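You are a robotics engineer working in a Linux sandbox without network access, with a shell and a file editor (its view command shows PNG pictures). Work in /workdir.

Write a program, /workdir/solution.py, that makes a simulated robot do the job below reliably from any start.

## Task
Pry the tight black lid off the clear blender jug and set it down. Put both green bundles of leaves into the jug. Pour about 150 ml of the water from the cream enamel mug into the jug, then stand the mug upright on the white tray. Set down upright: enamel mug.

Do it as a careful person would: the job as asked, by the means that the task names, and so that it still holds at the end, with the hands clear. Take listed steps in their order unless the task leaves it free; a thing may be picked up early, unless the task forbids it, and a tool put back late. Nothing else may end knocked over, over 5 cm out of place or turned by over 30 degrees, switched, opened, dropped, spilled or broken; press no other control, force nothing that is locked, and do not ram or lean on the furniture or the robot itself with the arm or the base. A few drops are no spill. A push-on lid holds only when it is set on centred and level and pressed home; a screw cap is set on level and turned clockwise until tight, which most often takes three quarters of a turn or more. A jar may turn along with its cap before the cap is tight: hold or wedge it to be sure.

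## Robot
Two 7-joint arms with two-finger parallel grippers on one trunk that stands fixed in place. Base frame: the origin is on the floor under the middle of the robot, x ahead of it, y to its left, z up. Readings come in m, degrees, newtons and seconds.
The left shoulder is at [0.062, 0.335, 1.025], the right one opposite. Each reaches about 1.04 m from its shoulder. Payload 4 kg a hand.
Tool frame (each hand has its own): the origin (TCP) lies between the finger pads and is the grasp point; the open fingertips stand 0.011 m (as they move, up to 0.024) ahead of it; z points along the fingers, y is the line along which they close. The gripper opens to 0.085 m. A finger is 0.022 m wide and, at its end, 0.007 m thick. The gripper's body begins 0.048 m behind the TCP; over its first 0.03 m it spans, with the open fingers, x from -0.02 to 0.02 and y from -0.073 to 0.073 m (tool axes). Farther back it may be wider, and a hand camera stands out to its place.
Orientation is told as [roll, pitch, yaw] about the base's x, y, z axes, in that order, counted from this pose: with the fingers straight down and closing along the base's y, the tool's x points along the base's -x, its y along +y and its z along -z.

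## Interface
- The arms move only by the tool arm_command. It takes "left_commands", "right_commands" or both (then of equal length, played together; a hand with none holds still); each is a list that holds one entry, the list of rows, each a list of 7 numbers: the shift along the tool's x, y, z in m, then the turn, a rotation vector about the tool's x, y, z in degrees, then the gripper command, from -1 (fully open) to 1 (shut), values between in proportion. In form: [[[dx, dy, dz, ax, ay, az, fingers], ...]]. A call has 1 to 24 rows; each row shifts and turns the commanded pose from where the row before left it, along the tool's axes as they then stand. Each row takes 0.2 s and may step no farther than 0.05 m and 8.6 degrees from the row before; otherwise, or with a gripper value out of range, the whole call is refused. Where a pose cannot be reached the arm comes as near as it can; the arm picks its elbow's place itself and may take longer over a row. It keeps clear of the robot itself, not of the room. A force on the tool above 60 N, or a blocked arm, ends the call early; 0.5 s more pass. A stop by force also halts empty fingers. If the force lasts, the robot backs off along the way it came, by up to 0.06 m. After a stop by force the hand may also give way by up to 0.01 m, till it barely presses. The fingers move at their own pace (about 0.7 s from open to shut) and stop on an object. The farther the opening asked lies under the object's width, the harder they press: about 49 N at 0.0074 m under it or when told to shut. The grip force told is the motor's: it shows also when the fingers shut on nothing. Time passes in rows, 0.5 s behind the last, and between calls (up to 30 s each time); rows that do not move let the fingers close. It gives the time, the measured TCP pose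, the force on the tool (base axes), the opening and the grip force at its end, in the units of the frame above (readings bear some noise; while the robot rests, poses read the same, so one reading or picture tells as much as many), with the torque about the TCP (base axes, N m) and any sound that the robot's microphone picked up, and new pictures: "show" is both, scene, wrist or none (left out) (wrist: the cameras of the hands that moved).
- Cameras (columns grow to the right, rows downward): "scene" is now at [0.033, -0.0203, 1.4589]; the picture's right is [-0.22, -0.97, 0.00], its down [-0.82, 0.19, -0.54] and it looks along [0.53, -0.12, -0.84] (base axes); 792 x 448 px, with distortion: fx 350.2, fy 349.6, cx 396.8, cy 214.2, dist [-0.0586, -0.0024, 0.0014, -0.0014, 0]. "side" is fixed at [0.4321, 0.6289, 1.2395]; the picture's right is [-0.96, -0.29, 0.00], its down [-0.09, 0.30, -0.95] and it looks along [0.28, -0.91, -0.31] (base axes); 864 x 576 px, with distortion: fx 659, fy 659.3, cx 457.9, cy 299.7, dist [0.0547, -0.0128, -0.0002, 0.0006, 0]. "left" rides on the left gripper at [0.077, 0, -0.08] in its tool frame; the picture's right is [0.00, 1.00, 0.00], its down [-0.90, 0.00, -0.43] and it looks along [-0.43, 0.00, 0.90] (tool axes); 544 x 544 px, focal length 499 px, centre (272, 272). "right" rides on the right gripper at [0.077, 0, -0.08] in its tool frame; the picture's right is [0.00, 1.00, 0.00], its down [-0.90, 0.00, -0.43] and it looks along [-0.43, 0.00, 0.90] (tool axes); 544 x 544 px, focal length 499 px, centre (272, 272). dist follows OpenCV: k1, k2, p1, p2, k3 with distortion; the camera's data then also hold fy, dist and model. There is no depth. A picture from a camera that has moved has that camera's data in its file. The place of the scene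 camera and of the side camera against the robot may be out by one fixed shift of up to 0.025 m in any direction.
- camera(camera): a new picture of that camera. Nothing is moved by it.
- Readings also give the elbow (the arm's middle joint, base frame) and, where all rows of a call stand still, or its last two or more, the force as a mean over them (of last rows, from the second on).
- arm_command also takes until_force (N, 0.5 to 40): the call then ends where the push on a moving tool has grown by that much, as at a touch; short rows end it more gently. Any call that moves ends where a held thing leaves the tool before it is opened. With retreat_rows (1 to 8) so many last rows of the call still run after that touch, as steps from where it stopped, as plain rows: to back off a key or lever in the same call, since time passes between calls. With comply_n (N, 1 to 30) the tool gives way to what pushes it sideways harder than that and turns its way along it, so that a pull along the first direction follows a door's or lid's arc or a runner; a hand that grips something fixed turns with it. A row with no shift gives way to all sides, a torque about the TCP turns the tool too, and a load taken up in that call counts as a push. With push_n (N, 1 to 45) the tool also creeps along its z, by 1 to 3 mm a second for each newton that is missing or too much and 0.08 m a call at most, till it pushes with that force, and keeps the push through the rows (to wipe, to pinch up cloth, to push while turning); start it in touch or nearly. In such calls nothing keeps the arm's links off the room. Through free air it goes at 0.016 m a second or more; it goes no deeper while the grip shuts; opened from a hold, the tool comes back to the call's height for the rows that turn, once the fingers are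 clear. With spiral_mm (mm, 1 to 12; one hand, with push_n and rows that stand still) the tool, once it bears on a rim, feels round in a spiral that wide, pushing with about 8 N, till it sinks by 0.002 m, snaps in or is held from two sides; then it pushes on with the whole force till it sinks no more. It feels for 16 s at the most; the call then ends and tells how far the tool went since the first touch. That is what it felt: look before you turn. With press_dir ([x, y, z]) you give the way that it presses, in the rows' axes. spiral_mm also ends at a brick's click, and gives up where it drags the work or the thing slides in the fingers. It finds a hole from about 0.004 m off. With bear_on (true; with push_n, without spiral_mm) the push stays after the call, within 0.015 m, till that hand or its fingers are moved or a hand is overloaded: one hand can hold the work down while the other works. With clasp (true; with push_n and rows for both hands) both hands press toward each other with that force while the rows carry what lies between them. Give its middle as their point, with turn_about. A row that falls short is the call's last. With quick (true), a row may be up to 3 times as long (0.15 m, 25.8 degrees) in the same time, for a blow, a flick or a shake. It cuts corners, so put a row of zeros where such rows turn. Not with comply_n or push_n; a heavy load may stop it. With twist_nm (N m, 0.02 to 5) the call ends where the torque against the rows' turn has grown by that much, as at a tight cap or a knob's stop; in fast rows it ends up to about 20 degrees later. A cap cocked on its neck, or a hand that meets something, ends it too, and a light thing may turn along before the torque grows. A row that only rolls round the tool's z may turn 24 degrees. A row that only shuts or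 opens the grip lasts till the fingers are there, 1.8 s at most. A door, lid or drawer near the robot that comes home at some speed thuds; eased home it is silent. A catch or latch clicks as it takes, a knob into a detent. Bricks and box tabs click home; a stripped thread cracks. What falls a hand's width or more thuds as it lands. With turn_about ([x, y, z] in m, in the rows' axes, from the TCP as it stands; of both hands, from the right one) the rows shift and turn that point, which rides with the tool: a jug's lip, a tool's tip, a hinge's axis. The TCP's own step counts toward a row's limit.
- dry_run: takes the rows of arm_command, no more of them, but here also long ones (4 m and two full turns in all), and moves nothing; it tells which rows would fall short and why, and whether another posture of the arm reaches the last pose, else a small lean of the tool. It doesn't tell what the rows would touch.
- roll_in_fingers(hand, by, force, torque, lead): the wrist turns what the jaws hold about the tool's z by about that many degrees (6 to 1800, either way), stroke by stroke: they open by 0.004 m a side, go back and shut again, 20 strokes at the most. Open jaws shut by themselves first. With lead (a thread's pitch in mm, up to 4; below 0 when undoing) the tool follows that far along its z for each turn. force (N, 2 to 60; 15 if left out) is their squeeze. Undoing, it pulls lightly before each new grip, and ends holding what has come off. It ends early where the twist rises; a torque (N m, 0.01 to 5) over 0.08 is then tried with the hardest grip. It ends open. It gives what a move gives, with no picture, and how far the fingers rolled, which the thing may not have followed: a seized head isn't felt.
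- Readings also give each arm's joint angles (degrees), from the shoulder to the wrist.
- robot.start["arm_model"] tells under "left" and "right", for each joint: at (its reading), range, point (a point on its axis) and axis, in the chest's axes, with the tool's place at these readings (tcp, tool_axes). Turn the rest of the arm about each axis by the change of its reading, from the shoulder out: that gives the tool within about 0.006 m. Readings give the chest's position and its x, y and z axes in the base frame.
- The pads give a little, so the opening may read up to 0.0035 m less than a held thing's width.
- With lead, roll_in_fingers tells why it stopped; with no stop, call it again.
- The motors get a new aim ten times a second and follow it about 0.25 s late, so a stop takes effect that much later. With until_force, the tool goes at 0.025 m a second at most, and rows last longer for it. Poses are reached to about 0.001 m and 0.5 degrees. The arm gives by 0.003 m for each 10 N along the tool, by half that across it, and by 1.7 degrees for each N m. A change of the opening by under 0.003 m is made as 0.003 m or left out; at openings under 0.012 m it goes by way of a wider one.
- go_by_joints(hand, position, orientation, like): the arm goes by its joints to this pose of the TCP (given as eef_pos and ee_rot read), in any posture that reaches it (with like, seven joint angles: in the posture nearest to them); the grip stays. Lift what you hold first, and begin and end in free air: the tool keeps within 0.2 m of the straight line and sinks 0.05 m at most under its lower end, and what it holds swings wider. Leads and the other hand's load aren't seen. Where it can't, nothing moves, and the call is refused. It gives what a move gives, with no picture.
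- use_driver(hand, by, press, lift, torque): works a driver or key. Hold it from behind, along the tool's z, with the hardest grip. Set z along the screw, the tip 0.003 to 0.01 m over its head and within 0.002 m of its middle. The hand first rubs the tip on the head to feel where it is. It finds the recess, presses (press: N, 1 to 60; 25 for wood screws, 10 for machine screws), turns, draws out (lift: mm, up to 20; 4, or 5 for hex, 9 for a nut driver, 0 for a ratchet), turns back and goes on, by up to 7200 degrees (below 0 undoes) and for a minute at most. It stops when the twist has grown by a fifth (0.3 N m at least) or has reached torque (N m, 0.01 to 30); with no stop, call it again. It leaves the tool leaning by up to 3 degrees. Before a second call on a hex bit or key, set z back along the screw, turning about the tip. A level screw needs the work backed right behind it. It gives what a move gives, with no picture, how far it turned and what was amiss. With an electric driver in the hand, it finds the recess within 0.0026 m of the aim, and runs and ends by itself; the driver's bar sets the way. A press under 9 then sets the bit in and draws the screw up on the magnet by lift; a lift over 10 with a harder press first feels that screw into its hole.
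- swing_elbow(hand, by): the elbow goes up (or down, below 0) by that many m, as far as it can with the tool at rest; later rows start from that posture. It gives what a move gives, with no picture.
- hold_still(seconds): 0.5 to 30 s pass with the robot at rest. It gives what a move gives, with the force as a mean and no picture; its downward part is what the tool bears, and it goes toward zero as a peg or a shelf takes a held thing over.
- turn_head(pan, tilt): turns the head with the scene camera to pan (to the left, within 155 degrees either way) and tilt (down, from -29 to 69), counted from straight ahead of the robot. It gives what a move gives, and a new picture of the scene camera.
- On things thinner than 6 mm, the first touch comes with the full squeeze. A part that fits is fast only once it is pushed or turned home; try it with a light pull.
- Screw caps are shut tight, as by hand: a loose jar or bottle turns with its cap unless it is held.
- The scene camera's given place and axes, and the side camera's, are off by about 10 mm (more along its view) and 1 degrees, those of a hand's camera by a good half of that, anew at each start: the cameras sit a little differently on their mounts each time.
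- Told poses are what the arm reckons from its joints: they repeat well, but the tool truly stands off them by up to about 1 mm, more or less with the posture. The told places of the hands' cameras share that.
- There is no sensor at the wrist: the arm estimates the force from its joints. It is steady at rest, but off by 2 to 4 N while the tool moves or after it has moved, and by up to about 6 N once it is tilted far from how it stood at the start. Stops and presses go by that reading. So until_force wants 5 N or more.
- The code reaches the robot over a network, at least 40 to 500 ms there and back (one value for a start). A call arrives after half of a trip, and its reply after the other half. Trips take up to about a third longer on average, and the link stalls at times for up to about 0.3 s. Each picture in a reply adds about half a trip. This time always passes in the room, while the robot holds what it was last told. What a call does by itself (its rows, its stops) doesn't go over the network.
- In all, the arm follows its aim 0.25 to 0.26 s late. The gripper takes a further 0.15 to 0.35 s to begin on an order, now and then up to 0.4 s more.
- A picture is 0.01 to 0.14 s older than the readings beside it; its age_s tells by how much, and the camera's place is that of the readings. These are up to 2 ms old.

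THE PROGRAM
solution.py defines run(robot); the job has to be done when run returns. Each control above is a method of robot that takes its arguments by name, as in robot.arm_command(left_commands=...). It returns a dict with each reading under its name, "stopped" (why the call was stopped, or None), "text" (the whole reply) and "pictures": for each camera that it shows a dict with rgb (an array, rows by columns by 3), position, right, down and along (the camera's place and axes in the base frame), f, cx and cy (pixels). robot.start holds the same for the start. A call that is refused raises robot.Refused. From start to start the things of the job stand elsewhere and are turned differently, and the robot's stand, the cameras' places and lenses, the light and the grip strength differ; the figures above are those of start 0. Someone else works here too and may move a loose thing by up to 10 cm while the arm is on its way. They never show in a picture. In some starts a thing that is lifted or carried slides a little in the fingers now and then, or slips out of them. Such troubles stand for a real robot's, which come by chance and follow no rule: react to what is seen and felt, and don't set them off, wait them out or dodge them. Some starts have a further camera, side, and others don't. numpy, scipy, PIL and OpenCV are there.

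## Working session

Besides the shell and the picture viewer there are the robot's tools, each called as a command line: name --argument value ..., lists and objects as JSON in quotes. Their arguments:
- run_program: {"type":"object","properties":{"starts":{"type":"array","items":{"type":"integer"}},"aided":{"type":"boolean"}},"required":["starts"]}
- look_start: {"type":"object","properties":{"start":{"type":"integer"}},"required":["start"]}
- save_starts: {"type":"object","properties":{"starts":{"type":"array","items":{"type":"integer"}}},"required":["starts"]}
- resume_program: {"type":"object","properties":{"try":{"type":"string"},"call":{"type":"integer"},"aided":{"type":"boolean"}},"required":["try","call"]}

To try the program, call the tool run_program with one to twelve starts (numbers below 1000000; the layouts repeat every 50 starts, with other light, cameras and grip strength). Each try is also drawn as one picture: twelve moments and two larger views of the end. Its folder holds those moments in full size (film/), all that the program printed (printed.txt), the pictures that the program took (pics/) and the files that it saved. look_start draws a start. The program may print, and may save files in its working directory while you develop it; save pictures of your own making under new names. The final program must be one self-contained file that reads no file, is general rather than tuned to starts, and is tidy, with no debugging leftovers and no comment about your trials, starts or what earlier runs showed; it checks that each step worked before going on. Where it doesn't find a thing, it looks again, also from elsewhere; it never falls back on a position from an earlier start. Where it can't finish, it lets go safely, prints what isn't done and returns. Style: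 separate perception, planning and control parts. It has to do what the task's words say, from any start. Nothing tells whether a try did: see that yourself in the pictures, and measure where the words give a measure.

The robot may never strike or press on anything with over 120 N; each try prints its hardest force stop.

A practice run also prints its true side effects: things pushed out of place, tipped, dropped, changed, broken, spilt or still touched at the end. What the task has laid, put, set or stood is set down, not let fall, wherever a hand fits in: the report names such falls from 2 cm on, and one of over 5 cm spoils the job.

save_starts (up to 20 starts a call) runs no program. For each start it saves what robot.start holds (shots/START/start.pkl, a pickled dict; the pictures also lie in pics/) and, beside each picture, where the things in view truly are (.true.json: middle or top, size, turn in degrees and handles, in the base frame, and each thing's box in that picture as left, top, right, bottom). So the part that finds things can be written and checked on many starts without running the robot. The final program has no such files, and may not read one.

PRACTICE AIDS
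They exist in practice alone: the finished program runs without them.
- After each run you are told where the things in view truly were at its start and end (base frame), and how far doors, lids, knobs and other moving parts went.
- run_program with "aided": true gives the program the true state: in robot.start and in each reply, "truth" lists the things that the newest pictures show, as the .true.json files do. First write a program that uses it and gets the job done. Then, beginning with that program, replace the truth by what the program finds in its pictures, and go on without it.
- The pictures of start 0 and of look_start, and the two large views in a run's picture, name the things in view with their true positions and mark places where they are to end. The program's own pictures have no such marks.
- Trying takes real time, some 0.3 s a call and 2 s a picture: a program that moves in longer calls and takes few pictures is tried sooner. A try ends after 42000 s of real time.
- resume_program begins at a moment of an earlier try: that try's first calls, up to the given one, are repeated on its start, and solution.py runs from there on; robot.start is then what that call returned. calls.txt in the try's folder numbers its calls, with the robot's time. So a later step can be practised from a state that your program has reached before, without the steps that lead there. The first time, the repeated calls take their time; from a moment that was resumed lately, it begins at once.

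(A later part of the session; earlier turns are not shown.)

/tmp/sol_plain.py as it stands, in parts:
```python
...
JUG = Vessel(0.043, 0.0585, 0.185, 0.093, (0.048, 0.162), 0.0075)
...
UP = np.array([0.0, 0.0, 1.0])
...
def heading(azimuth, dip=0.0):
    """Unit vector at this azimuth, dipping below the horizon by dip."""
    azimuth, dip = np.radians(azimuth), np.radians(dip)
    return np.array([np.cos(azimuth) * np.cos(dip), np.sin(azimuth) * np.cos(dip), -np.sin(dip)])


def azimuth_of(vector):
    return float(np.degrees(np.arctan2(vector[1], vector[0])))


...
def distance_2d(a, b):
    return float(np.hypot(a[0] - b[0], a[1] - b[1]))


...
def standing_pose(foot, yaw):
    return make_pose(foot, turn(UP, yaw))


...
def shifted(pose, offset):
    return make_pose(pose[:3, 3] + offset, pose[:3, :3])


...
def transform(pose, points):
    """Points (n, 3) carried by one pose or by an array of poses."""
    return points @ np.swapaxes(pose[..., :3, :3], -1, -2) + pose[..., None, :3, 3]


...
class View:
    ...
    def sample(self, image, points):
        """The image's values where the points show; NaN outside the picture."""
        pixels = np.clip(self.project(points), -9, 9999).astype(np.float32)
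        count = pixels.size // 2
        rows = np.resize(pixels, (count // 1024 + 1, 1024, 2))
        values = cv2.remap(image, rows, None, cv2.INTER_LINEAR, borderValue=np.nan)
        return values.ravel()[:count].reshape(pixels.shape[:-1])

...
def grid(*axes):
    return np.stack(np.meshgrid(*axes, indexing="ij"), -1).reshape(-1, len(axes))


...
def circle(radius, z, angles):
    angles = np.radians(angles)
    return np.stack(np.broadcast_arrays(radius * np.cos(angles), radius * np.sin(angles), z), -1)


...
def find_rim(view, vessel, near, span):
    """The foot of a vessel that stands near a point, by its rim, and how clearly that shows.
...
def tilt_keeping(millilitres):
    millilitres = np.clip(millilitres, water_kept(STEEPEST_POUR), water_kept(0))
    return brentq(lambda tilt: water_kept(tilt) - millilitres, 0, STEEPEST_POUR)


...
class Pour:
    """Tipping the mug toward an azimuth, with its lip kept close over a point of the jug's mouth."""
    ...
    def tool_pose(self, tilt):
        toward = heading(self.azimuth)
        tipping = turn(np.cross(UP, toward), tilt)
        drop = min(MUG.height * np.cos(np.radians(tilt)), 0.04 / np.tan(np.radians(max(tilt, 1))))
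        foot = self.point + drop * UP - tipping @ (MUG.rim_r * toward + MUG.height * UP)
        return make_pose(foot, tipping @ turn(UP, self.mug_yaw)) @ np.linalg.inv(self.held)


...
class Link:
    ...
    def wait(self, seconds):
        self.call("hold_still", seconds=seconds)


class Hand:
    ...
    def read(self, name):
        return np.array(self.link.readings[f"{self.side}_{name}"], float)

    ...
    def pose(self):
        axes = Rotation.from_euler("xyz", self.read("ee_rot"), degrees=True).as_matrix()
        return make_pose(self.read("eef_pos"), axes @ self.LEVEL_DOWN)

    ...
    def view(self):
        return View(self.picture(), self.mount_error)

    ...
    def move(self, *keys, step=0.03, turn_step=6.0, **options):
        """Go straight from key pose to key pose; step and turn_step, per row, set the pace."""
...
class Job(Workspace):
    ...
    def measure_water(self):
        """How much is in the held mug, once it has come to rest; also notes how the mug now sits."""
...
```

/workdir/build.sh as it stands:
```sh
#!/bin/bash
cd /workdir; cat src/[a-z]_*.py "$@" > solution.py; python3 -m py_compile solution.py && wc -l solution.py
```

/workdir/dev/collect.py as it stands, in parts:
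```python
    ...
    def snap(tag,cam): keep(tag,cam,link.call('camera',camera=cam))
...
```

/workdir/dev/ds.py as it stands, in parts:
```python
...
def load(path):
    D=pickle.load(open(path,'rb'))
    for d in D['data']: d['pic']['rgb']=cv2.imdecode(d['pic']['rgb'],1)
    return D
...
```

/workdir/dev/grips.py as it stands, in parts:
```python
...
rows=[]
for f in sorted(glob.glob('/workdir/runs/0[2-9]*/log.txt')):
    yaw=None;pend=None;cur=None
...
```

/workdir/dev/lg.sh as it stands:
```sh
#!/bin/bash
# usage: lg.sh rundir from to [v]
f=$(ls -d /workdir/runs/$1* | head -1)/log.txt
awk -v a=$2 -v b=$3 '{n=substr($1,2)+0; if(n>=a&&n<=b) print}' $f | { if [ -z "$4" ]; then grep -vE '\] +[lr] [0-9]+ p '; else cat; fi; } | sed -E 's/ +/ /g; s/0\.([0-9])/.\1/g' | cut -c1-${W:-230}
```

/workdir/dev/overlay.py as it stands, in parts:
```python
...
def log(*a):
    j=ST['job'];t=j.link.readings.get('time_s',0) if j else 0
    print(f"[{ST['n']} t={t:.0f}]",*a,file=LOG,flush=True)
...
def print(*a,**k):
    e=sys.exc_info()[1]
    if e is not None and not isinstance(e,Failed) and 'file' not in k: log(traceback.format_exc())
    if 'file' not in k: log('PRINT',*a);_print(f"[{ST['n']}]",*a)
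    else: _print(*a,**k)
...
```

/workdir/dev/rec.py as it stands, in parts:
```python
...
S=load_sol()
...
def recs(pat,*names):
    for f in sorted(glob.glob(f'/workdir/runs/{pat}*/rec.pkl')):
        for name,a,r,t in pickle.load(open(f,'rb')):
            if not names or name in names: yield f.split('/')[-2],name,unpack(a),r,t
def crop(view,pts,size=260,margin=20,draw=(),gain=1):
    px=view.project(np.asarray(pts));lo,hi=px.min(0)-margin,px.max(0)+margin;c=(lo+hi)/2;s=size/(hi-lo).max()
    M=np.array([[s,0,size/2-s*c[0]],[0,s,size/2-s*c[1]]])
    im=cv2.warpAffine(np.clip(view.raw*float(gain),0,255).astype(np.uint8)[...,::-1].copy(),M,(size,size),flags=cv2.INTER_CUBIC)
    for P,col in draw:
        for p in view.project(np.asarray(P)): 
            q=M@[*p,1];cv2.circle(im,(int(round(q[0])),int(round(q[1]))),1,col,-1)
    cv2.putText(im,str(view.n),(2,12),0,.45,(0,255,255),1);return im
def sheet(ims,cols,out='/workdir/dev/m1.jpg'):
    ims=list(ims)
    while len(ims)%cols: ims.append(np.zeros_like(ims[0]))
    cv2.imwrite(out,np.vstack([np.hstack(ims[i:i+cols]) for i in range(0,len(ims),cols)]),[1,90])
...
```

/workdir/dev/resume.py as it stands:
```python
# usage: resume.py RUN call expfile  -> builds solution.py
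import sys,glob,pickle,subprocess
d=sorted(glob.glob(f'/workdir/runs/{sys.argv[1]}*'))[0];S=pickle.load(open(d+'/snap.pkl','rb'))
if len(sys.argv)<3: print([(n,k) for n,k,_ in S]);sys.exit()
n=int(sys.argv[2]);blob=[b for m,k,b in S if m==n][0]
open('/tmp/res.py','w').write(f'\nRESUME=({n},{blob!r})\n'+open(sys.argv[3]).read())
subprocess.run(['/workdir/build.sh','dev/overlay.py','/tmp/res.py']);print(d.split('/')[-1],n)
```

View /workdir/dev/m1.jpg

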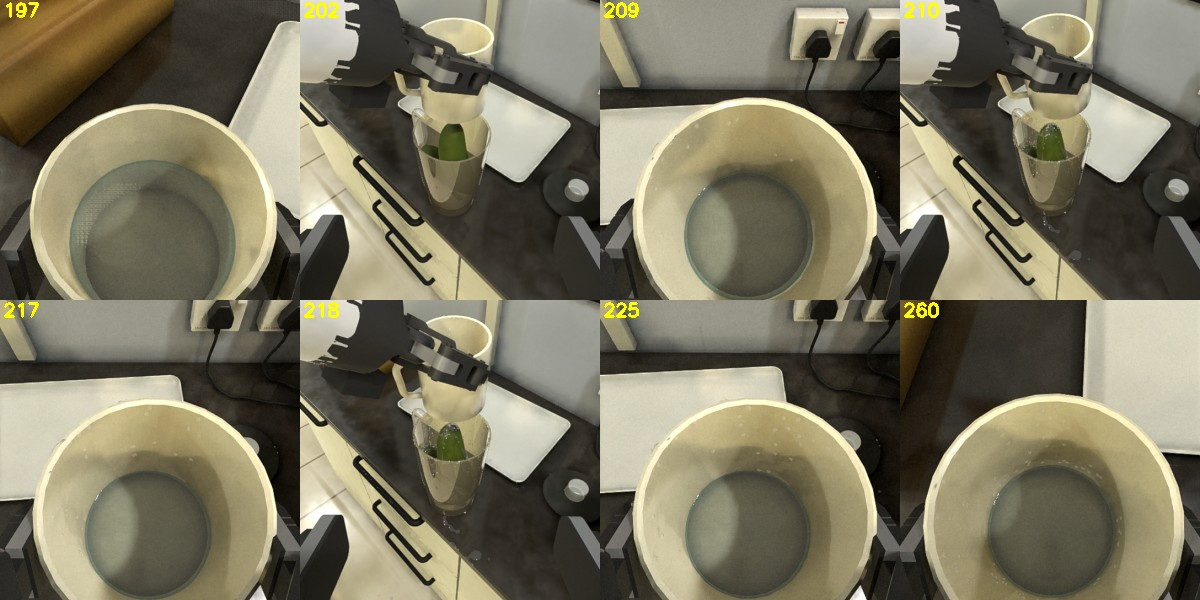

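```bash
cd /workdir; cat > dev/stream.py <<'E'
import sys,re;sys.path.insert(0,'/workdir/dev')
from rec import *
ims=[]
for pat in sys.argv[1].split(','):
 for d in sorted(glob.glob(f'/workdir/runs/{pat}*')):
  try: sn=pickle.load(open(d+'/snap.pkl','rb'))
  except Exception: continue
  L=open(d+'/log.txt').read()
  tips=[(n,b) for n,k,b in sn if k=='tip_mug']
  if not tips: continue
  n,b=tips[0];hands,w,rest,tr=pickle.loads(b)
  ms=[m for m in re.finditer(r'\[(\d+) t=\d+\]\s+reach pour.*pour az(\S+) pt\[([^\]]*)\]',L) if int(m.group(1))<=n];m=ms[-1]
  az=float(m.group(2));pt=np.array([float(x) for x in m.group(3).split()]);jug=w['jug']
  lv=S.transform(jug,w['leaves']);out=lv[lv[:,2]>.949];h=S.heading(az);n_=S.heading(az+90)
  room=np.hypot(*(out-pt-.008*h)[:,:2].T).min(initial=1)
  print(d.split('/')[-1],'top %.0f'%(1000*(lv[:,2].max()-.945)),'lip h %.0f'%(1000*(pt[2]-.945)),'room %.0f'%(1000*room), 'leaf along/across lip',(1000*np.array([(out.mean(0)-pt)@h,(out.mean(0)-pt)@n_])).round() if len(out) else '')
  im=np.zeros((150,150,3),np.uint8);f=lambda p:(int(75+1000*(p-jug[:3,3])@h),int(75-1000*(p-jug[:3,3])@n_))
  for p in lv[np.argsort(lv[:,2])]:
      if p[2]>.9: cv2.circle(im,f(p),2,(0,int(np.clip((p[2]-.89)*2500,0,255)),200*int(p[2]>.949)),-1)
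  cv2.circle(im,(75,75),57,(255,255,255),1);cv2.circle(im,f(pt),3,(255,120,0),-1);cv2.putText(im,d.split('/')[-1].replace('start',''),(2,10),0,.4,(0,255,255),1);ims.append(im)
sheet(ims,7)
E
python3 dev/stream.py 029,044,046; grep -n "def shortfall" -A4 src/d_plan.py
```

```text
029_start0 top 0 lip h 32 room 1000 leaf along/across lip 
029_start15 top 72 lip h 80 room 1 leaf along/across lip [-15.  10.]
029_start18 top 56 lip h 80 room 2 leaf along/across lip [-29.   5.]
044_start1 top 16 lip h 30 room 19 leaf along/across lip [-28.   3.]
044_start15 top -12 lip h 30 room 1000 leaf along/across lip 
044_start18 top 4 lip h 30 room 18 leaf along/across lip [ 6. 19.]
044_start2 top 24 lip h 70 room 46 leaf along/across lip [-58.   2.]
044_start21 top 52 lip h 70 room 19 leaf along/across lip [-33.   5.]
044_start3 top 8 lip h 52 room 32 leaf along/across lip [ -8. -38.]
044_start5 top 8 lip h 30 room 27 leaf along/across lip [-10.  31.]
044_start6 top 16 lip h 34 room 32 leaf along/across lip [-24. -35.]
046_start50 top 44 lip h 70 room 34 leaf along/across lip [-48.   2.]
046_start54 top 32 lip h 40 room 0 leaf along/across lip [ 7. 16.]
046_start57 top 60 lip h 70 room 11 leaf along/across lip [-27.   7.]
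046_start58 top 8 lip h 30 room 34 leaf along/across lip [-30.  18.]
046_start59 top 20 lip h 40 room 19 leaf along/across lip [-24. -18.]
046_start60 top -12 lip h 30 room 1000 leaf along/across lip 
046_start61 top 20 lip h 70 room 39 leaf along/across lip [-35. -35.]
046_start62 top 16 lip h 30 room 10 leaf along/across lip [ -8. -19.]
046_start63 top 16 lip h 40 room 32 leaf along/across lip [-38. -20.]
046_start64 top -12 lip h 30 room 1000 leaf along/across lip 
046_start66 top 20 lip h 34 room 13 leaf along/across lip [-2. 27.]
046_start67 top 44 lip h 52 room 2 leaf along/across lip [  7. -14.]
232:def shortfall(value, wanted):
233-    return np.clip(1 - value / wanted, 0, None)
234-
235-
236-def search(arm, joints, options, balls, solids, from_here=False):
```

View /workdir/dev/m1.jpg

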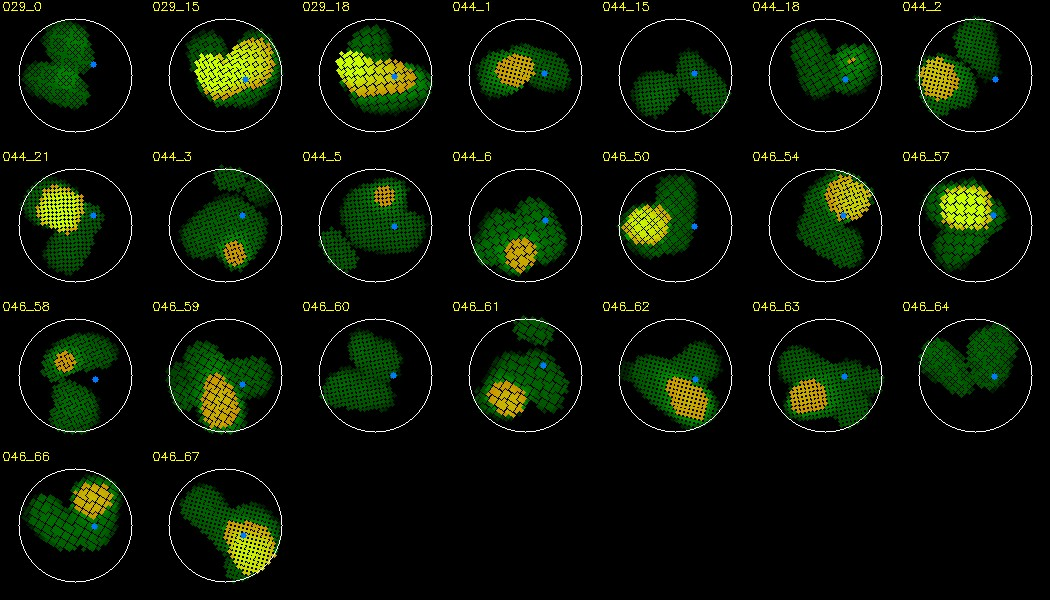

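```bash
cd /workdir; python3 - <<'E'
import sys;sys.path.insert(0,'/workdir/dev')
from rec import *
ims=[]
for run,name,a,r,t in recs('046_start50','find_rim'):
    v=a[0]
    if v.n in(202,210,218) or (232<v.n<246 and a[1] is S.JUG):
        c=np.array([.599,-.224,.76]);print(v.n,v.eye)
        ims.append(crop(v,np.vstack([c+S.circle(.13,0,S.ALL_ROUND),c+[0,0,.3]]),420,5,[(c+np.outer(np.linspace(.06,.12,5),S.heading(45)),(0,0,255))],1.6))
sheet(ims,3)
E
```

```text
202 [ 0.3929 -0.4298  1.24  ]
210 [ 0.3929 -0.4298  1.24  ]
218 [ 0.3929 -0.4298  1.24  ]
237 [ 0.5839 -0.2382  1.2242]
242 [ 0.4523 -0.0774  1.1555]
```

View /workdir/dev/m1.jpg

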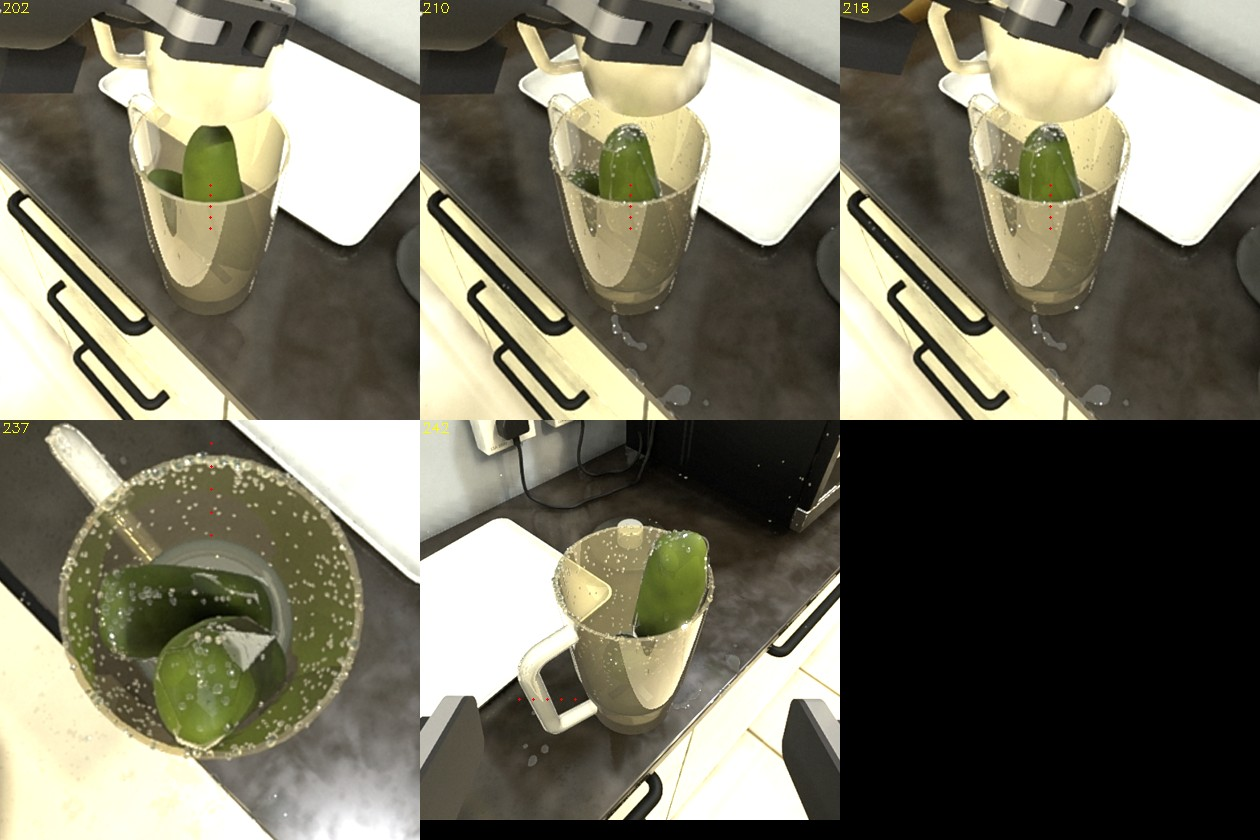

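```bash
cd /workdir; python3 dev/resume.py 046_start60; grep -E "reach pour|measure_water" runs/046_start60/log.txt | cut -c1-60; cat > dev/x_pour.py <<'E'
def experiment(job):
    hand=job.left;jug=job.world.jug[:3,3]
    mug=hand.pose@hand.held;az=25
    pour=Pour(jug+BACK*heading(az)+(JUG.height+0.05)*UP,az,azimuth_of(mug[:3,0]),hand.held)
    hand.move(pour.tool_pose(0),step=0.008);amount=job.measure_water()
    tilt=tilt_keeping(amount-150)+2;brim=tilt_keeping(amount)-8
    hand.move(*map(pour.tool_pose,[*np.arange(0,brim,4),*np.arange(brim,tilt,SPEED),tilt]))
    job.link.wait(2.5);hand.move(*map(pour.tool_pose,np.linspace(tilt,0,16)))
    print('poured',amount-job.measure_water())
    find_rim(job.right.view(),JUG,jug,(.01,.01))
E
n=$(python3 dev/resume.py 046_start60 | grep -oE "[0-9]+, 'tip_mug" | head -1 | cut -d, -f1); echo $n; (echo "BACK,SPEED=-0.025,0.6"; cat dev/x_pour.py) > /tmp/x.py; python3 dev/resume.py 046_start60 $n /tmp/x.py
```

```text
[(0, 'survey'), (32, 'pry_lid'), (54, 'set_lid_down'), (69, 'load_bundle'), (72, 'take_bundle'), (81, 'recover'), (84, 'load_bundle'), (92, 'take_bundle'), (107, 'insert_bundle'), (122, 'load_bundle'), (125, 'take_bundle'), (138, 'insert_bundle'), (161, 'pour_water'), (164, 'take_mug'), (182, 'tip_mug'), (189, 'stand_mug'), (202, 'return_jug')]
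[176 t=417]   measure_water [] -> 200 cpu 0.1
[176 t=417]   reach pour plan c=1.85 [P(0.553,0.322,0.837 x@
[181 t=434]   measure_water [] -> 199.1 cpu 0.1
[189 t=462]   measure_water [] -> 49.35 cpu 0.2
182
2459 solution.py
046_start60 182
```

resume_program --try "046_start60" --call 182 --aided true

```text
start 60: the program ran to its end; ended at 469 s after 11 calls; force stops 0; side effects: spilled 15 ml or g; enamel cup is still touched; something was spilt; picture: runs/047_start60/film.png
truly, at the start (base frame, m): blender jug middle [0.641, -0.188, 0.853], turned 30.0 degrees; pandan bundle middle [0.594, 0.108, 0.787], turned -87.0 degrees; pandan bundle middle [0.654, 0.108, 0.783], turned -79.0 degrees; enamel cup middle [0.57, 0.325, 0.805], turned 0.0 degrees; draining tray top [0.731, 0.116, 0.764], turned -86.0 degrees; blender lid middle [0.621, -0.2, 0.963], turned 30.0 degrees
truly, at the end (base frame, m): blender jug middle [0.636, -0.189, 0.853], turned 35.0 degrees; pandan bundle middle [0.61, -0.222, 0.846], turned 9.0 degrees; pandan bundle middle [0.614, -0.18, 0.854], turned 2.0 degrees; enamel cup middle [0.568, -0.24, 1.04], turned -55.0 degrees; draining tray top [0.731, 0.116, 0.764], turned -86.0 degrees; blender rotor middle [0.617, -0.202, 0.783], turned to 1.3 degrees (shut 0.0, open 360.0); pandan tea box middle [0.655, -0.565, 1.197], turned 0.0 degrees; blender lid middle [0.76, -0.291, 0.778], turned 0.0 degrees; waffle maker cord middle [0.898, -0.469, 0.942]; oven door middle [0.608, -0.746, 0.981], turned to 0.0 degrees (shut 0.0, open 88.0); waffle maker plug middle [0.968, -0.3, 0.901], turned -90.0 degrees; waffle maker socket switch middle [0.97, -0.331, 0.926], turned to -7.0 degrees (shut -7.0, open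 7.0)
truly, parts that move: oven door turns from 0 (shut) to 88 (open) degrees: 0 at the start, 0 to 0 on the way, 0 at the end; waffle maker lid turns from 0 (shut) to 95 (open) degrees: -0 at the start, -0 to -0 on the way, -0 at the end; blender rotor turns from 0 (shut) to 360 (open) degrees: 0 at the start, 0 to 3.8 on the way, 1.3 at the end; waffle maker socket switch turns from -7 (shut) to 7 (open) degrees: -7 at the start, -7 to -7 on the way, -7 at the end; oven socket switch turns from -7 (shut) to 7 (open) degrees: 7 at the start, 7 to 7 on the way, 7 at the end; sideboard top drawer slides from 0 (shut) to 280 (open) mm: 0 at the start, 0 to 0 on the way, 0 at the end; far sideboard door turns from 0 (shut) to 92 (open) degrees: 0 at the start, 0 to 0 on the way, 0 at the end
[192] poured 152.3100415800684
```

```bash
cd /workdir; (echo "BACK,SPEED=-0.025,2.0"; cat dev/x_pour.py) > /tmp/x.py; python3 dev/resume.py 046_start60 182 /tmp/x.py
```

```text
2459 solution.py
046_start60 182
```

resume_program --try "046_start60" --call 182

```text
start 60: the program ran to its end; ended at 460 s after 10 calls; force stops 0; side effects: enamel cup is still touched; picture: runs/048_start60/film.png
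truly, at the start (base frame, m): blender jug middle [0.641, -0.188, 0.853], turned 30.0 degrees; pandan bundle middle [0.594, 0.108, 0.787], turned -87.0 degrees; pandan bundle middle [0.654, 0.108, 0.783], turned -79.0 degrees; enamel cup middle [0.57, 0.325, 0.805], turned 0.0 degrees; draining tray top [0.731, 0.116, 0.764], turned -86.0 degrees; blender lid middle [0.621, -0.2, 0.963], turned 30.0 degrees
truly, at the end (base frame, m): blender jug middle [0.636, -0.189, 0.853], turned 35.0 degrees; pandan bundle middle [0.61, -0.222, 0.846], turned 9.0 degrees; pandan bundle middle [0.615, -0.18, 0.854], turned 2.0 degrees; enamel cup middle [0.567, -0.24, 1.04], turned -56.0 degrees; draining tray top [0.731, 0.116, 0.764], turned -86.0 degrees; blender rotor middle [0.617, -0.202, 0.783], turned to 1.5 degrees (shut 0.0, open 360.0); pandan tea box middle [0.655, -0.565, 1.197], turned 0.0 degrees; blender lid middle [0.76, -0.291, 0.778], turned 0.0 degrees; waffle maker cord middle [0.898, -0.469, 0.942]; oven door middle [0.608, -0.746, 0.981], turned to 0.0 degrees (shut 0.0, open 88.0); waffle maker plug middle [0.968, -0.3, 0.901], turned -90.0 degrees; waffle maker socket switch middle [0.97, -0.331, 0.926], turned to -7.0 degrees (shut -7.0, open 7.0)
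truly, parts that move: blender rotor turns from 0 (shut) to 360 (open) degrees: 1.6 at the start, 1.5 to 1.6 on the way, 1.5 at the end; waffle maker socket switch turns from -7 (shut) to 7 (open) degrees: -7 at the start, -7 to -7 on the way, -7 at the end; oven door turns from 0 (shut) to 88 (open) degrees: 0 at the start, 0 to 0 on the way, 0 at the end
[191] poured 155.71361792822637
```

```bash
cd /workdir; (echo "BACK,SPEED=0.022,2.0"; cat dev/x_pour.py) > /tmp/x.py; python3 dev/resume.py 046_start60 182 /tmp/x.py
```

```text
2459 solution.py
046_start60 182
```

resume_program --try "046_start60" --call 182

```text
start 60: the program ran to its end; ended at 459 s after 10 calls; force stops 0; side effects: enamel cup is still touched; picture: runs/049_start60/film.png
truly, at the start (base frame, m): blender jug middle [0.641, -0.188, 0.853], turned 30.0 degrees; pandan bundle middle [0.594, 0.108, 0.787], turned -87.0 degrees; pandan bundle middle [0.654, 0.108, 0.783], turned -79.0 degrees; enamel cup middle [0.57, 0.325, 0.805], turned 0.0 degrees; draining tray top [0.731, 0.116, 0.764], turned -86.0 degrees; blender lid middle [0.621, -0.2, 0.963], turned 30.0 degrees
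truly, at the end (base frame, m): blender jug middle [0.636, -0.189, 0.853], turned 35.0 degrees; pandan bundle middle [0.61, -0.222, 0.846], turned 9.0 degrees; pandan bundle middle [0.615, -0.18, 0.854], turned 3.0 degrees; enamel cup middle [0.61, -0.22, 1.04], turned -56.0 degrees; draining tray top [0.731, 0.116, 0.764], turned -86.0 degrees; blender rotor middle [0.617, -0.202, 0.783], turned to 1.4 degrees (shut 0.0, open 360.0); pandan tea box middle [0.655, -0.565, 1.197], turned 0.0 degrees; blender lid middle [0.76, -0.291, 0.778], turned 0.0 degrees; waffle maker plug middle [0.968, -0.3, 0.901], turned -90.0 degrees; waffle maker socket switch middle [0.97, -0.331, 0.926], turned to -7.0 degrees (shut -7.0, open 7.0); waffle maker cord middle [0.898, -0.469, 0.942]; oven door middle [0.608, -0.746, 0.981], turned to 0.0 degrees (shut 0.0, open 88.0); oven plug middle [0.968, -0.42, 0.901], turned -90.0 degrees
truly, parts that move: blender rotor turns from 0 (shut) to 360 (open) degrees: 1.6 at the start, 1.4 to 1.6 on the way, 1.4 at the end; waffle maker socket switch turns from -7 (shut) to 7 (open) degrees: -7 at the start, -7 to -7 on the way, -7 at the end; oven door turns from 0 (shut) to 88 (open) degrees: 0 at the start, 0 to 0 on the way, 0 at the end
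[191] poured 155.71361792822637
```

```bash
cd /workdir; W=200 bash dev/lg.sh 046_start54 144 152 v | grep -v "look from"; echo; W=200 bash dev/lg.sh 046_start67 151 159 v| grep -v "look from"; echo; for s in 50 54 57 59 60 61 62 63 64 66 67; do grep -B1 -m2 -E "l 1 p.*open 0.0720" runs/046_start$s/log.txt | grep -v TRUTH | sed -E 's/ +/ /g; s/0\.([0-9])/.\1/g' | sed -E 's/.* p //' | tr '\n' '|' | cut -c1-200; echo " $s"; done; sed -n 60,130p src/d_plan.py
```

```text
[144 t=293] find_rim [view144, JUG, [ .7193 -.3746 .76 ]] -> [[ .7198 -.3741 .76 ], .7141]
[144 t=293] find_leaves [[view138, view141, view144], P(.719,-.375,.760 x@66 z@0/-90)] -> arr(5712, 3)
[144 t=293] == pour_water
[145 t=295] l 1 p [.4199 .4003 1.1203] F [.6, -.5, .5] open .0850 gap .0853 .2 
[147 t=298] find_rim [view147, MUG, [.7889 .2635 .76 ]] -> [[.7885 .2627 .76 ], .8668]
[147 t=298] find_handle [MUG, [[view147, [.7885 .2627 .76 ]]]] -> [-84, .61]
[147 t=298] workable [P(.719,-.375,.760 x@66 z@0/-90)] -> True cpu .7
[147 t=298] == take_mug
[148 t=300] l 1 p [.7611 .3116 1.0029] F [1.2, .5, 1.0] open .0850 gap .0853 .1 
[149 t=308] travel [left, the mug] -> plan c=6.88 [P(.762,.344,.848 x@-72 z@-72/30), P(.788,.266,.826 x@-72 z@-72/30)] q=[-24. 72. 0. 47. -61. 80. 118.] None cpu .0
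[150 t=308] find_rim [view150, MUG, [.7885 .2627 .76 ]] -> [[.7885 .2622 .76 ], .7775]
[151 t=308] l 1 p [.7621 .3437 .848 ] F [.3, -1.2, .2] open .0850 gap .0853 .1 
[152 t=313] l 17 p [.7876 .2701 .8331] F [2.5, -1.7, -.8] open .0850 gap .0853 .1 stopped in row 17 (left hand): the force on the tool changed by as much as was asked; the commanded pose now lies on t
[152 t=313] PRINT pour_water: the left hand touched something on its way
[152 t=313] == recover

[151 t=346] find_rim [view151, JUG, [ .6193 -.3624 .76 ]] -> [[ .6195 -.3622 .76 ], .6045]
[151 t=346] find_leaves [[view141, view146, view151], P(.619,-.362,.760 x@104 z@0/-90)] -> arr(6838, 3)
[151 t=346] == pour_water
[152 t=348] l 1 p [.4198 .4004 1.1197] F [.1, 4.0, .4] open .0850 gap .0851 .2 
[154 t=351] find_rim [view154, MUG, [.7479 .2244 .76 ]] -> [[.7471 .2243 .76 ], .8641]
[154 t=351] find_handle [MUG, [[view154, [.7471 .2243 .76 ]]]] -> [-133, .6126]
[154 t=351] workable [P(.619,-.362,.760 x@104 z@0/-90)] -> True cpu .9
[154 t=351] == take_mug
[155 t=353] l 1 p [.7197 .2727 1.0035] F [.3, 3.1, 1.7] open .0850 gap .0851 .0 
[156 t=362] travel [left, the mug] -> plan c=6.19 [P(.732,.308,.848 x@-80 z@-80/30), P(.747,.227,.826 x@-80 z@-80/30)] q=[-30. 74. -26. 48. -35. 76. 113.] None cpu .0
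[157 t=362] find_rim [view157, MUG, [.7471 .2243 .76 ]] -> [[.7473 .2241 .76 ], .744]
[158 t=364] l 1 p [.7325 .3081 .8483] F [.6, 3.2, 2.8] open .0850 gap .0851 .1 
[159 t=369] l 17 p [.7469 .2309 .8326] F [1.6, 4.3, 1.7] open .0850 gap .0851 .0 stopped in row 17 (left hand): the force on the tool changed by as much as was asked; the commanded pose now lies on th
[159 t=369] PRINT pour_water: the left hand touched something on its way
[159 t=369] == recover

[.6077 .0664 .8268] F [-3.9, .7, 6.3] open .0850 gap .085 .6 |[.6077 .066 .8287] F [-3.6, 1.3, 9.4] open .0720 gap .078 2.5 |--|[.6176 .0779 .825 ] F [-2.1, 1.3, 3.3] open .0850 gap .085 .0 |[.6176 .0
 50
[.7872 .2656 .8265] F [1.9, -.3, 1.1] open .0850 gap .0853 .2 |[.7878 .2655 .8263] F [1.6, -.5, -.2] open .0720 gap .078 22.1 |
 54
[.5746 .2639 .8167] F [-.2, -2.5, -2.0] open .0850 gap .0853 .1 |[.5743 .2626 .8168] F [-.1, -3.1, -.7] open .0720 gap .0795 42.4 |
 57
[.5804 .3933 .8172] F [3.3, -.5, 4.3] open .0850 gap .0851 .2 |[.5802 .393 .8172] F [2.8, -.9, 4.3] open .0720 gap .0792 38.9 |--|[.7039 .0595 1.0409] F [4.6, .4, .6] open .0720 gap .0792 37.3 |
 59
[.5532 .3225 .8168] F [.3, -1.2, -1.6] open .0850 gap .0848 .1 |[.5531 .322 .8169] F [-.3, -.5, -1.2] open .0720 gap .0784 41.0 |
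 60
[.5977 .2924 .8165] F [2.2, -.3, .2] open .0850 gap .0848 .0 |[.5984 .2915 .817 ] F [2.6, -1.2, .1] open .0720 gap .0792 39.0 |
 61
[.5634 .3246 .8163] F [-4.7, -4.0, -.5] open .0850 gap .0852 .0 |[.5633 .3241 .8167] F [-4.1, -3.1, -.1] open .0720 gap .0796 31.3 |
 62
[.5961 .1698 .8167] F [-1.6, 1.3, 2.2] open .0850 gap .0853 .1 |[.5958 .1699 .8171] F [-1.4, 2.0, 3.1] open .0720 gap .0791 4.9 |
 63
[.6532 .3477 .8168] F [-.5, 2.9, -.2] open .0720 gap .0796 36.4 |--|[.6464 .3511 .8165] F [.5, 1.3, 1.8] open .0850 gap .0852 .1 |[.6466 .3517 .8173] F [.0, 1.1, 1.8] open .0720 gap .0784 36.2 |
 64
[.6148 .1247 .8163] F [.2, -4.4, -.7] open .0850 gap .0852 .0 |[.615 .1243 .8167] F [-1.1, -5.5, -1.1] open .0720 gap .0764 23.7 |
 66
[.747 .2275 .8255] F [1.2, 4.4, 2.5] open .0850 gap .0851 .1 |[.7472 .2278 .8256] F [-.2, 7.7, 1.5] open .0720 gap .0788 38.9 |
 67
        np.minimum(nearest, solid.distance(points), out=nearest)
    return (nearest.reshape(centres.shape[:-1]) - radii).min(axis=-1)


def clearance_along(paths, balls, solids):
    """Least clearance of balls that ride along paths (..., poses, 4, 4)."""
    return clearance(transform(paths, balls[:, :3]), balls[:, 3], solids).min(axis=-1)


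def fingertip_reach(opening):
    """How far the fingertips stand ahead of the TCP; they swing forward as they close."""
    return np.sqrt(0.0572 ** 2 - (0.0376 - (FULL_OPENING - opening) / 2) ** 2) - 0.0321


def hand_balls(opening):
    """Balls (x, y, z, radius) in the tool frame that cover gripper, camera and wrist."""
    tip, pad = fingertip_reach(opening), opening / 2
    finger = [(0.007, pad + 0.004, tip - 0.004, 0.0045), (0.006, pad + 0.005, tip - 0.014, 0.0055),
              (0.005, pad + 0.0075, tip - 0.026, 0.0075), (0.004, pad + 0.012, tip - 0.039, 0.0115),
              (0.005, pad + 0.021, tip - 0.051, 0.012), (0.004, pad / 2 + 0.036, -0.056, 0.015),
              (0.0, 0.052, -0.078, 0.02), (0.0, 0.02, -0.072, 0.021)]
    balls = {(x * a, y * b, z, r) for x, y, z, r in finger for a in (1, -1) for b in (1, -1)}
    body = [(0, 0, -0.105, 0.041), (0, 0, -0.14, 0.046), (0, 0, -0.18, 0.052),
            (0, 0, -0.225, 0.054), (0, 0, -0.268, 0.058), (0, 0, -0.309, 0.068),
            (0.083, 0, -0.093, 0.025), (0.055, 0, -0.11, 0.018),
            (0.055, 0.025, -0.165, 0.028), (0.055, -0.025, -0.165, 0.028)]
    return np.array(sorted(balls) + body)


def carried(balls, pose):
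    """Balls of a thing, restated in the frame in which the thing has this pose."""
    return np.column_stack([transform(pose, balls[:, :3]), balls[:, 3]])


class Arm:
    """Kinematics of one arm. All methods take whole arrays of postures or poses."""

    SWIVELS = np.radians([-75, -50, -25, 0, 25, 50, 75])
    LINK_RADIUS = 0.066
    HAND = 0.309               # from the wrist to the TCP
    WRIST_REACH = 0.732
    LEVER = 0.3                # metres that count as much as one radian

    def __init__(self, model, chest):
        self.low, self.high = np.array(model["range"], float).T
        self.points, self.axes = np.array(model["point"]) + chest, unit(model["axis"])
        axes = Rotation.from_matrix(np.transpose(model["tool_axes"])).as_matrix()
        self.tool = make_pose(np.array(model["tcp"]) + chest, axes)
        self.points, self.axes, self.tool = self.forward(-np.array(model["at"], float))
        self.shoulder = self.points[1]

    def forward(self, joints):
        """A point on each joint's axis, the axes, and the tool's pose."""
        angles = np.radians(joints)[..., None, None]
        frame = np.broadcast_to(np.eye(4), joints.shape[:-1] + (4, 4))
        points, axes = [], []
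        for index, (point, axis) in enumerate(zip(self.points, self.axes)):
            points.append(frame[..., :3, :3] @ point + frame[..., :3, 3])
            axes.append(frame[..., :3, :3] @ axis)
            twist = np.zeros((4, 4))
            twist[:3, :3] = np.cross(np.eye(3), axis)
            twist[:3, 3] = np.cross(point, axis)
            angle = angles[..., index, :, :]
            frame = frame @ (np.eye(4) + np.sin(angle) * twist + (1 - np.cos(angle)) * (twist @ twist))
        return np.stack(points, -2), np.stack(axes, -2), frame @ self.tool

    def postures(self, poses):
        """Rough postures (poses, choices, 7) with various elbow places and both wrist bends."""
        upper, fore, hand = np.diff([*self.points[[1, 3, 5], 2], self.tool[2, 3]])
        reach = (poses[:, :3, 3] - hand * poses[:, :3, 2] - self.shoulder)[:, None]
        length = np.clip(np.linalg.norm(reach, axis=-1, keepdims=True), 0.15, upper + fore - 1e-4)
```

```bash
cd /workdir; W=230 bash dev/lg.sh 046_start66 86 136 | grep -vE "find_rim|find_handle|find_leaves|workable"; echo; W=230 bash dev/lg.sh 046_start58 130 146 | grep -vE "find_rim|find_handle|find_leaves|workable"
```

```text
[86 t=189] travel [left, a place to wait] -> plan c=.23 [P(.420,.400,1.120 x@-45 z@-45/50)] q=[-44. 0. 1. 106. -41. 77. 100.] None cpu .5
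[88 t=194] travel [right, a place to look from] -> plan c=.10 [P(.565,-.301,1.127 x@60 z@60/64)] q=[-12. 18. 0. 75. -26. 79. 75.] None cpu .0
[90 t=198] travel [right, a place to look from] -> plan c=.27 [P(.453,-.405,1.101 x@45 z@45/24)] q=[-55. 14. 0. 118. -66. 82. 132.] None cpu .0
[91 t=198] == load_bundle
[93 t=204] travel [left, a place to look from] -> plan c=.21 [P(.669,.012,.978 x@-90 z@-90/64)] q=[ 16. 50. -0. 47. -26. 76. 79.] None cpu .0
[94 t=204] find_bundles [view94, [ .6685 -.047 .785 ], [.2, .2]] -> [[ .6635 -.076 -9. ], [ .6745 -.017 -15. ]]
[94 t=204] == take_bundle
[96 t=212] travel [left, a bundle] -> plan c=1.33 [P(.612,-.085,.883 x@165 z@8/59), P(.637,-.074,.795 x@165 z@8/59)] q=[ 48. 48. 0. 72. 36. 47. 122.] [P(.664,-.076,.785 x@-9 z@0/-90), P(-.018,.000,.023 x@-180 z@-180/60)] cpu .2
[97 t=212] find_bundles [view97, [ .6635 -.076 .785 ], [.15, .15]] -> [[ .6765 -.081 -6. ], [ .6755 -.009 -2. ]]
[97 t=212] PRINT load_bundle: the bundle is not where it was
[97 t=212] == recover
[98 t=214] == load_bundle
[99 t=219] travel [left, a place to wait] -> plan c=.41 [P(.420,.250,1.120 x@-45 z@-45/50)] q=[-15. -10. 1. 116. -40. 60. 77.] None cpu .0
[100 t=223] travel [right, a place to look from] -> plan c=.22 [P(.588,-.310,1.127 x@75 z@75/64)] q=[-13. 27. 0. 62. -27. 90. 88.] None cpu .0
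[102 t=227] travel [right, a place to look from] -> plan c=.57 [P(.423,-.435,1.143 x@45 z@45/24)] q=[-62. 11. 0. 112. -61. 91. 127.] None cpu .0
[105 t=233] travel [left, a place to look from] -> plan c=.20 [P(.669,.013,.978 x@-90 z@-90/64)] q=[ 16. 50. -0. 47. -26. 76. 79.] None cpu .0
[106 t=233] find_bundles [view106, [ .669 -.0465 .785 ], [.2, .2]] -> [[ .664 -.0765 -9. ], [ .674 -.0175 -16. ]]
[106 t=233] == take_bundle
[108 t=241] travel [left, a bundle] -> plan c=1.39 [P(.615,-.069,.880 x@171 z@-9/60), P(.637,-.072,.791 x@171 z@-9/60)] q=[ 43. 44. -0. 81. 30. 33. 124.] [P(.664,-.076,.785 x@-9 z@0/-90), P(-.020,.000,.019 x@-180 z@-180/60)] cpu .
[109 t=241] find_bundles [view109, [ .664 -.0765 .785 ], [.15, .15]] -> [[ .676 -.0795 -7. ], [ .674 -.0115 -4. ]]
[109 t=241] PRINT load_bundle: the bundle is not where it was
[109 t=241] == recover
[110 t=243] == load_bundle
[112 t=252] travel [left, a place to wait] -> plan c=.46 [P(.420,.400,1.120 x@15 z@15/50)] q=[ -4. -19. 2. 121. 10. 39. -15.] None cpu .0
[114 t=260] travel [right, a place to look from] -> plan c=.35 [P(.548,-.270,1.127 x@15 z@15/64)] q=[ 4. 6. 0. 91. -6. 57. 13.] None cpu .0
[117 t=269] travel [right, a place to look from] -> plan c=.76 [P(.484,-.375,1.059 x@45 z@45/24)] q=[-48. 18. 0. 122. -73. 74. 139.] None cpu .0
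[120 t=276] travel [left, a place to look from] -> plan c=.23 [P(.639,.004,.978 x@-60 z@-60/64)] q=[ 22. 37. -0. 72. -21. 51. 49.] None cpu .0
[121 t=276] find_bundles [view121, [ .669 -.047 .785], [.2, .2]] -> [[ .661 -.076 -9. ], [ .675 -.018 -15. ]]
[121 t=276] == take_bundle
[123 t=284] travel [left, a bundle] -> plan c=1.41 [P(.612,-.068,.880 x@171 z@-9/60), P(.634,-.072,.791 x@171 z@-9/60)] q=[ 43. 44. -0. 82. 31. 33. 123.] [P(.661,-.076,.785 x@-9 z@0/-90), P(-.020,-.000,.019 x@-180 z@-180/60)] cpu 
[124 t=284] find_bundles [view124, [ .661 -.076 .785], [.15, .15]] -> [[ .673 -.079 -7. ], [ .673 -.011 -3. ]]
[124 t=284] PRINT load_bundle: the bundle is not where it was
[124 t=284] == recover
[125 t=286] == load_bundle
[128 t=295] travel [left, a place to wait] -> plan c=.08 [P(.420,.400,1.120 x@-45 z@-45/50)] q=[-44. 0. 1. 106. -41. 77. 100.] None cpu .5
[129 t=299] travel [right, a place to look from] -> plan c=.39 [P(.577,-.301,1.087 x@60 z@60/64)] q=[-11. 21. 0. 79. -26. 73. 78.] None cpu .0
[131 t=303] travel [right, a place to look from] -> plan c=.77 [P(.519,-.402,1.059 x@60 z@60/24)] q=[-45. 30. 0. 101. -63. 85. 133.] None cpu .0
[135 t=315] travel [left, a place to look from] -> plan c=.39 [P(.609,-.047,.978 x@0 z@0/64)] q=[ 42. 38. -0. 71. 22. 53. -53.] None cpu .0
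[136 t=315] find_bundles [view136, [ .668 -.047 .785], [.2, .2]] -> [[ .661 -.077 -7. ], [ .674 -.018 -15. ]]
[136 t=315] == take_bundle

[131 t=256] travel [right, a place to look from] -> plan c=.25 [P(.512,-.470,1.097 x@45 z@45/24)] q=[-54. 24. 0. 103. -66. 83. 127.] None cpu .0
[132 t=256] == load_bundle
[135 t=264] travel [left, a place to look from] -> plan c=1.02 [P(.825,-.040,.965 x@-30 z@-30/54)] q=[24. 57. -0. 39. -4. 47. 7.] None cpu .0
[136 t=264] find_bundles [view136, [ .905 -.086 .785], [.2, .2]] -> [[ .904 -.084 -82. ]]
[136 t=264] == take_bundle
[138 t=270] travel [left, a bundle] -> plan c=4.22 [P(.847,-.032,.871 x@71 z@-55/38), P(.892,-.057,.800 x@71 z@-55/38)] q=[ 14. 66. -0. 50. -60. 37. -57.] [P(.904,-.084,.785 x@-82 z@0/-90), P(-.008,.000,.032 x@-180 z@180/45)] cpu 
[139 t=270] find_bundles [view139, [ .904 -.084 .785], [.15, .15]] -> [[ .91 -.124 -67. ], [ .895 -.046 -81. ]]
[139 t=270] PRINT load_bundle: the bundle is not where it was
[139 t=270] == recover
[140 t=272] == load_bundle
[141 t=276] travel [left, a place to wait] -> plan c=.78 [P(.420,.400,1.120 x@15 z@15/50)] q=[ -4. -19. 2. 121. 10. 39. -15.] None cpu .0
[142 t=281] travel [right, a place to look from] -> plan c=.57 [P(.613,-.349,1.123 x@30 z@30/64)] q=[-12. 18. 0. 77. -19. 66. 46.] None cpu .0
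[145 t=287] travel [right, a place to look from] -> plan c=.94 [P(.482,-.501,1.139 x@45 z@45/24)] q=[-59. 22. 0. 97. -63. 90. 122.] None cpu .0
```

```bash
cd /workdir; cat > dev/bcov.py <<'E'
import sys;sys.path.insert(0,'/workdir/dev')
from rec import *
out=[];ims=[];prev=None
def cov(v,pose):
    pts=S.transform(pose,S.grid(np.linspace(-.05,.05,11),[-.01,0,.01],[0]));g=v.sample(v.leaf,pts)
    return np.nanmean(g),np.isfinite(g).mean()
for pat in ('029','044','046'):
  for run,name,a,r,t in recs(pat,'find_bundles'):
    v=a[0]
    if tuple(a[2])==(.15,.15) and prev:
        b=min(prev,key=lambda p:S.distance_2d(p,a[1]));pose=S.standing_pose(np.array(a[1]),b[2])
        c=cov(v,pose);sh=[cov(v,S.shifted(pose,pose[:3,:3]@d))[0] for d in([.04,0,0],[-.04,0,0],[0,.015,0],[0,-.015,0])]
        d=min(S.distance_2d(p,a[1]) for p in r) if r else 1
        out.append((round(c[0],2),round(c[1],2),np.round(sh,2).tolist(),round(1000*d),run[4:],v.n))
    else: prev=r
for o in sorted(out)[:10]: print(*o)
print(len(out),np.percentile([o[2] for o in out],[10,50,90],axis=0),np.percentile([o[1] for o in out],[0,10,50]));print([o[3:] for o in out if o[3]>8])
E
python3 dev/bcov.py; grep "the mug\]" runs/046_start54/log.txt runs/046_start67/log.txt | sed -E 's/ +/ /g; s/0\.([0-9])/.\1/g' | cut -c1-200;  grep "find_box" runs/046_start54/log.txt runs/046_start67/log.txt | sed -E 's/ +/ /g; s/0\.([0-9])/.\1/g' | cut -c1-200; ls runs/046_start54/film
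```

```text
0.97 1.0 [0.8100000023841858, 0.8399999737739563, 0.6700000166893005, 0.9300000071525574] 3 start63 156
0.97 1.0 [0.8799999952316284, 0.7900000214576721, 0.6700000166893005, 0.6100000143051147] 2 start66 142
0.99 1.0 [0.9399999976158142, 0.8700000047683716, 0.6700000166893005, 0.7099999785423279] 12 start66 109
1.0 1.0 [0.7200000286102295, 0.7900000214576721, 0.8199999928474426, 0.6899999976158142] 6 start1 79
1.0 1.0 [0.7300000190734863, 0.7900000214576721, 0.6700000166893005, 0.6700000166893005] 4 start18 228
1.0 1.0 [0.7300000190734863, 0.800000011920929, 0.6700000166893005, 0.800000011920929] 4 start18 188
1.0 1.0 [0.7300000190734863, 0.8199999928474426, 0.6700000166893005, 0.6700000166893005] 1 start60 95
1.0 1.0 [0.7300000190734863, 0.8199999928474426, 0.6700000166893005, 0.6700000166893005] 1 start60 128
1.0 1.0 [0.7300000190734863, 0.8199999928474426, 0.7200000286102295, 0.6700000166893005] 5 start18 108
1.0 1.0 [0.7300000190734863, 0.8199999928474426, 0.7900000214576721, 0.9200000166893005] 2 start18 148
54 [[0.73  0.753 0.67  0.67 ]
 [0.81  0.79  0.67  0.72 ]
 [0.937 0.877 0.878 0.927]] [1. 1. 1.]
[(39, 'start58', 139), (14, 'start66', 97), (12, 'start66', 109), (12, 'start66', 124)]
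runs/046_start54/log.txt:[149 t=308] travel [left, the mug] -> plan c=6.88 [P(.762,.344,.848 x@-72 z@-72/30), P(.788,.266,.826 x@-72 z@-72/30)] q=[-24. 72. 0. 47. -61. 80. 118.] None cpu .0
runs/046_start54/log.txt:[169 t=360] travel [left, the mug] -> plan c=7.42 [P(.762,.344,.848 x@-72 z@-72/30), P(.788,.266,.826 x@-72 z@-72/30)] q=[-32. 75. -26. 46. -37. 72. 110.] None cpu .0
runs/046_start67/log.txt:[156 t=362] travel [left, the mug] -> plan c=6.19 [P(.732,.308,.848 x@-80 z@-80/30), P(.747,.227,.826 x@-80 z@-80/30)] q=[-30. 74. -26. 48. -35. 76. 113.] None cpu .0
runs/046_start67/log.txt:[177 t=428] travel [left, the mug] -> plan c=6.34 [P(.735,.300,.869 x@-80 z@-80/30), P(.748,.227,.826 x@-80 z@-80/30)] q=[-29. 72. -26. 48. -35. 76. 112.] None cpu .0
runs/046_start54/log.txt:[18 t=30] find_box [view18, [.77, .4], [.15, .3]] -> [[ .7735 .4935 -.1 ], .3363]
runs/046_start54/log.txt:[26 t=46] find_box [view26, [ .7735 .4935 -.1 ], [.06, .06]] -> [[ .7595 .471 -.2 ], .4246]
runs/046_start67/log.txt:[18 t=35] find_box [view18, [.738, .4], [.15, .3]] -> [[ .7445 .4315 -.3 ], .2175]
runs/046_start67/log.txt:[26 t=54] find_box [view26, [ .7445 .4315 -.3 ], [.06, .06]] -> [[ .758 .4325 -1. ], .37]
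00_0s.png
01_26s.png
02_49s.png
03_72s.png
04_96s.png
05_121s.png
06_151s.png
07_190s.png
08_240s.png
09_300s.png
10_381s.png
11_452s.png
```

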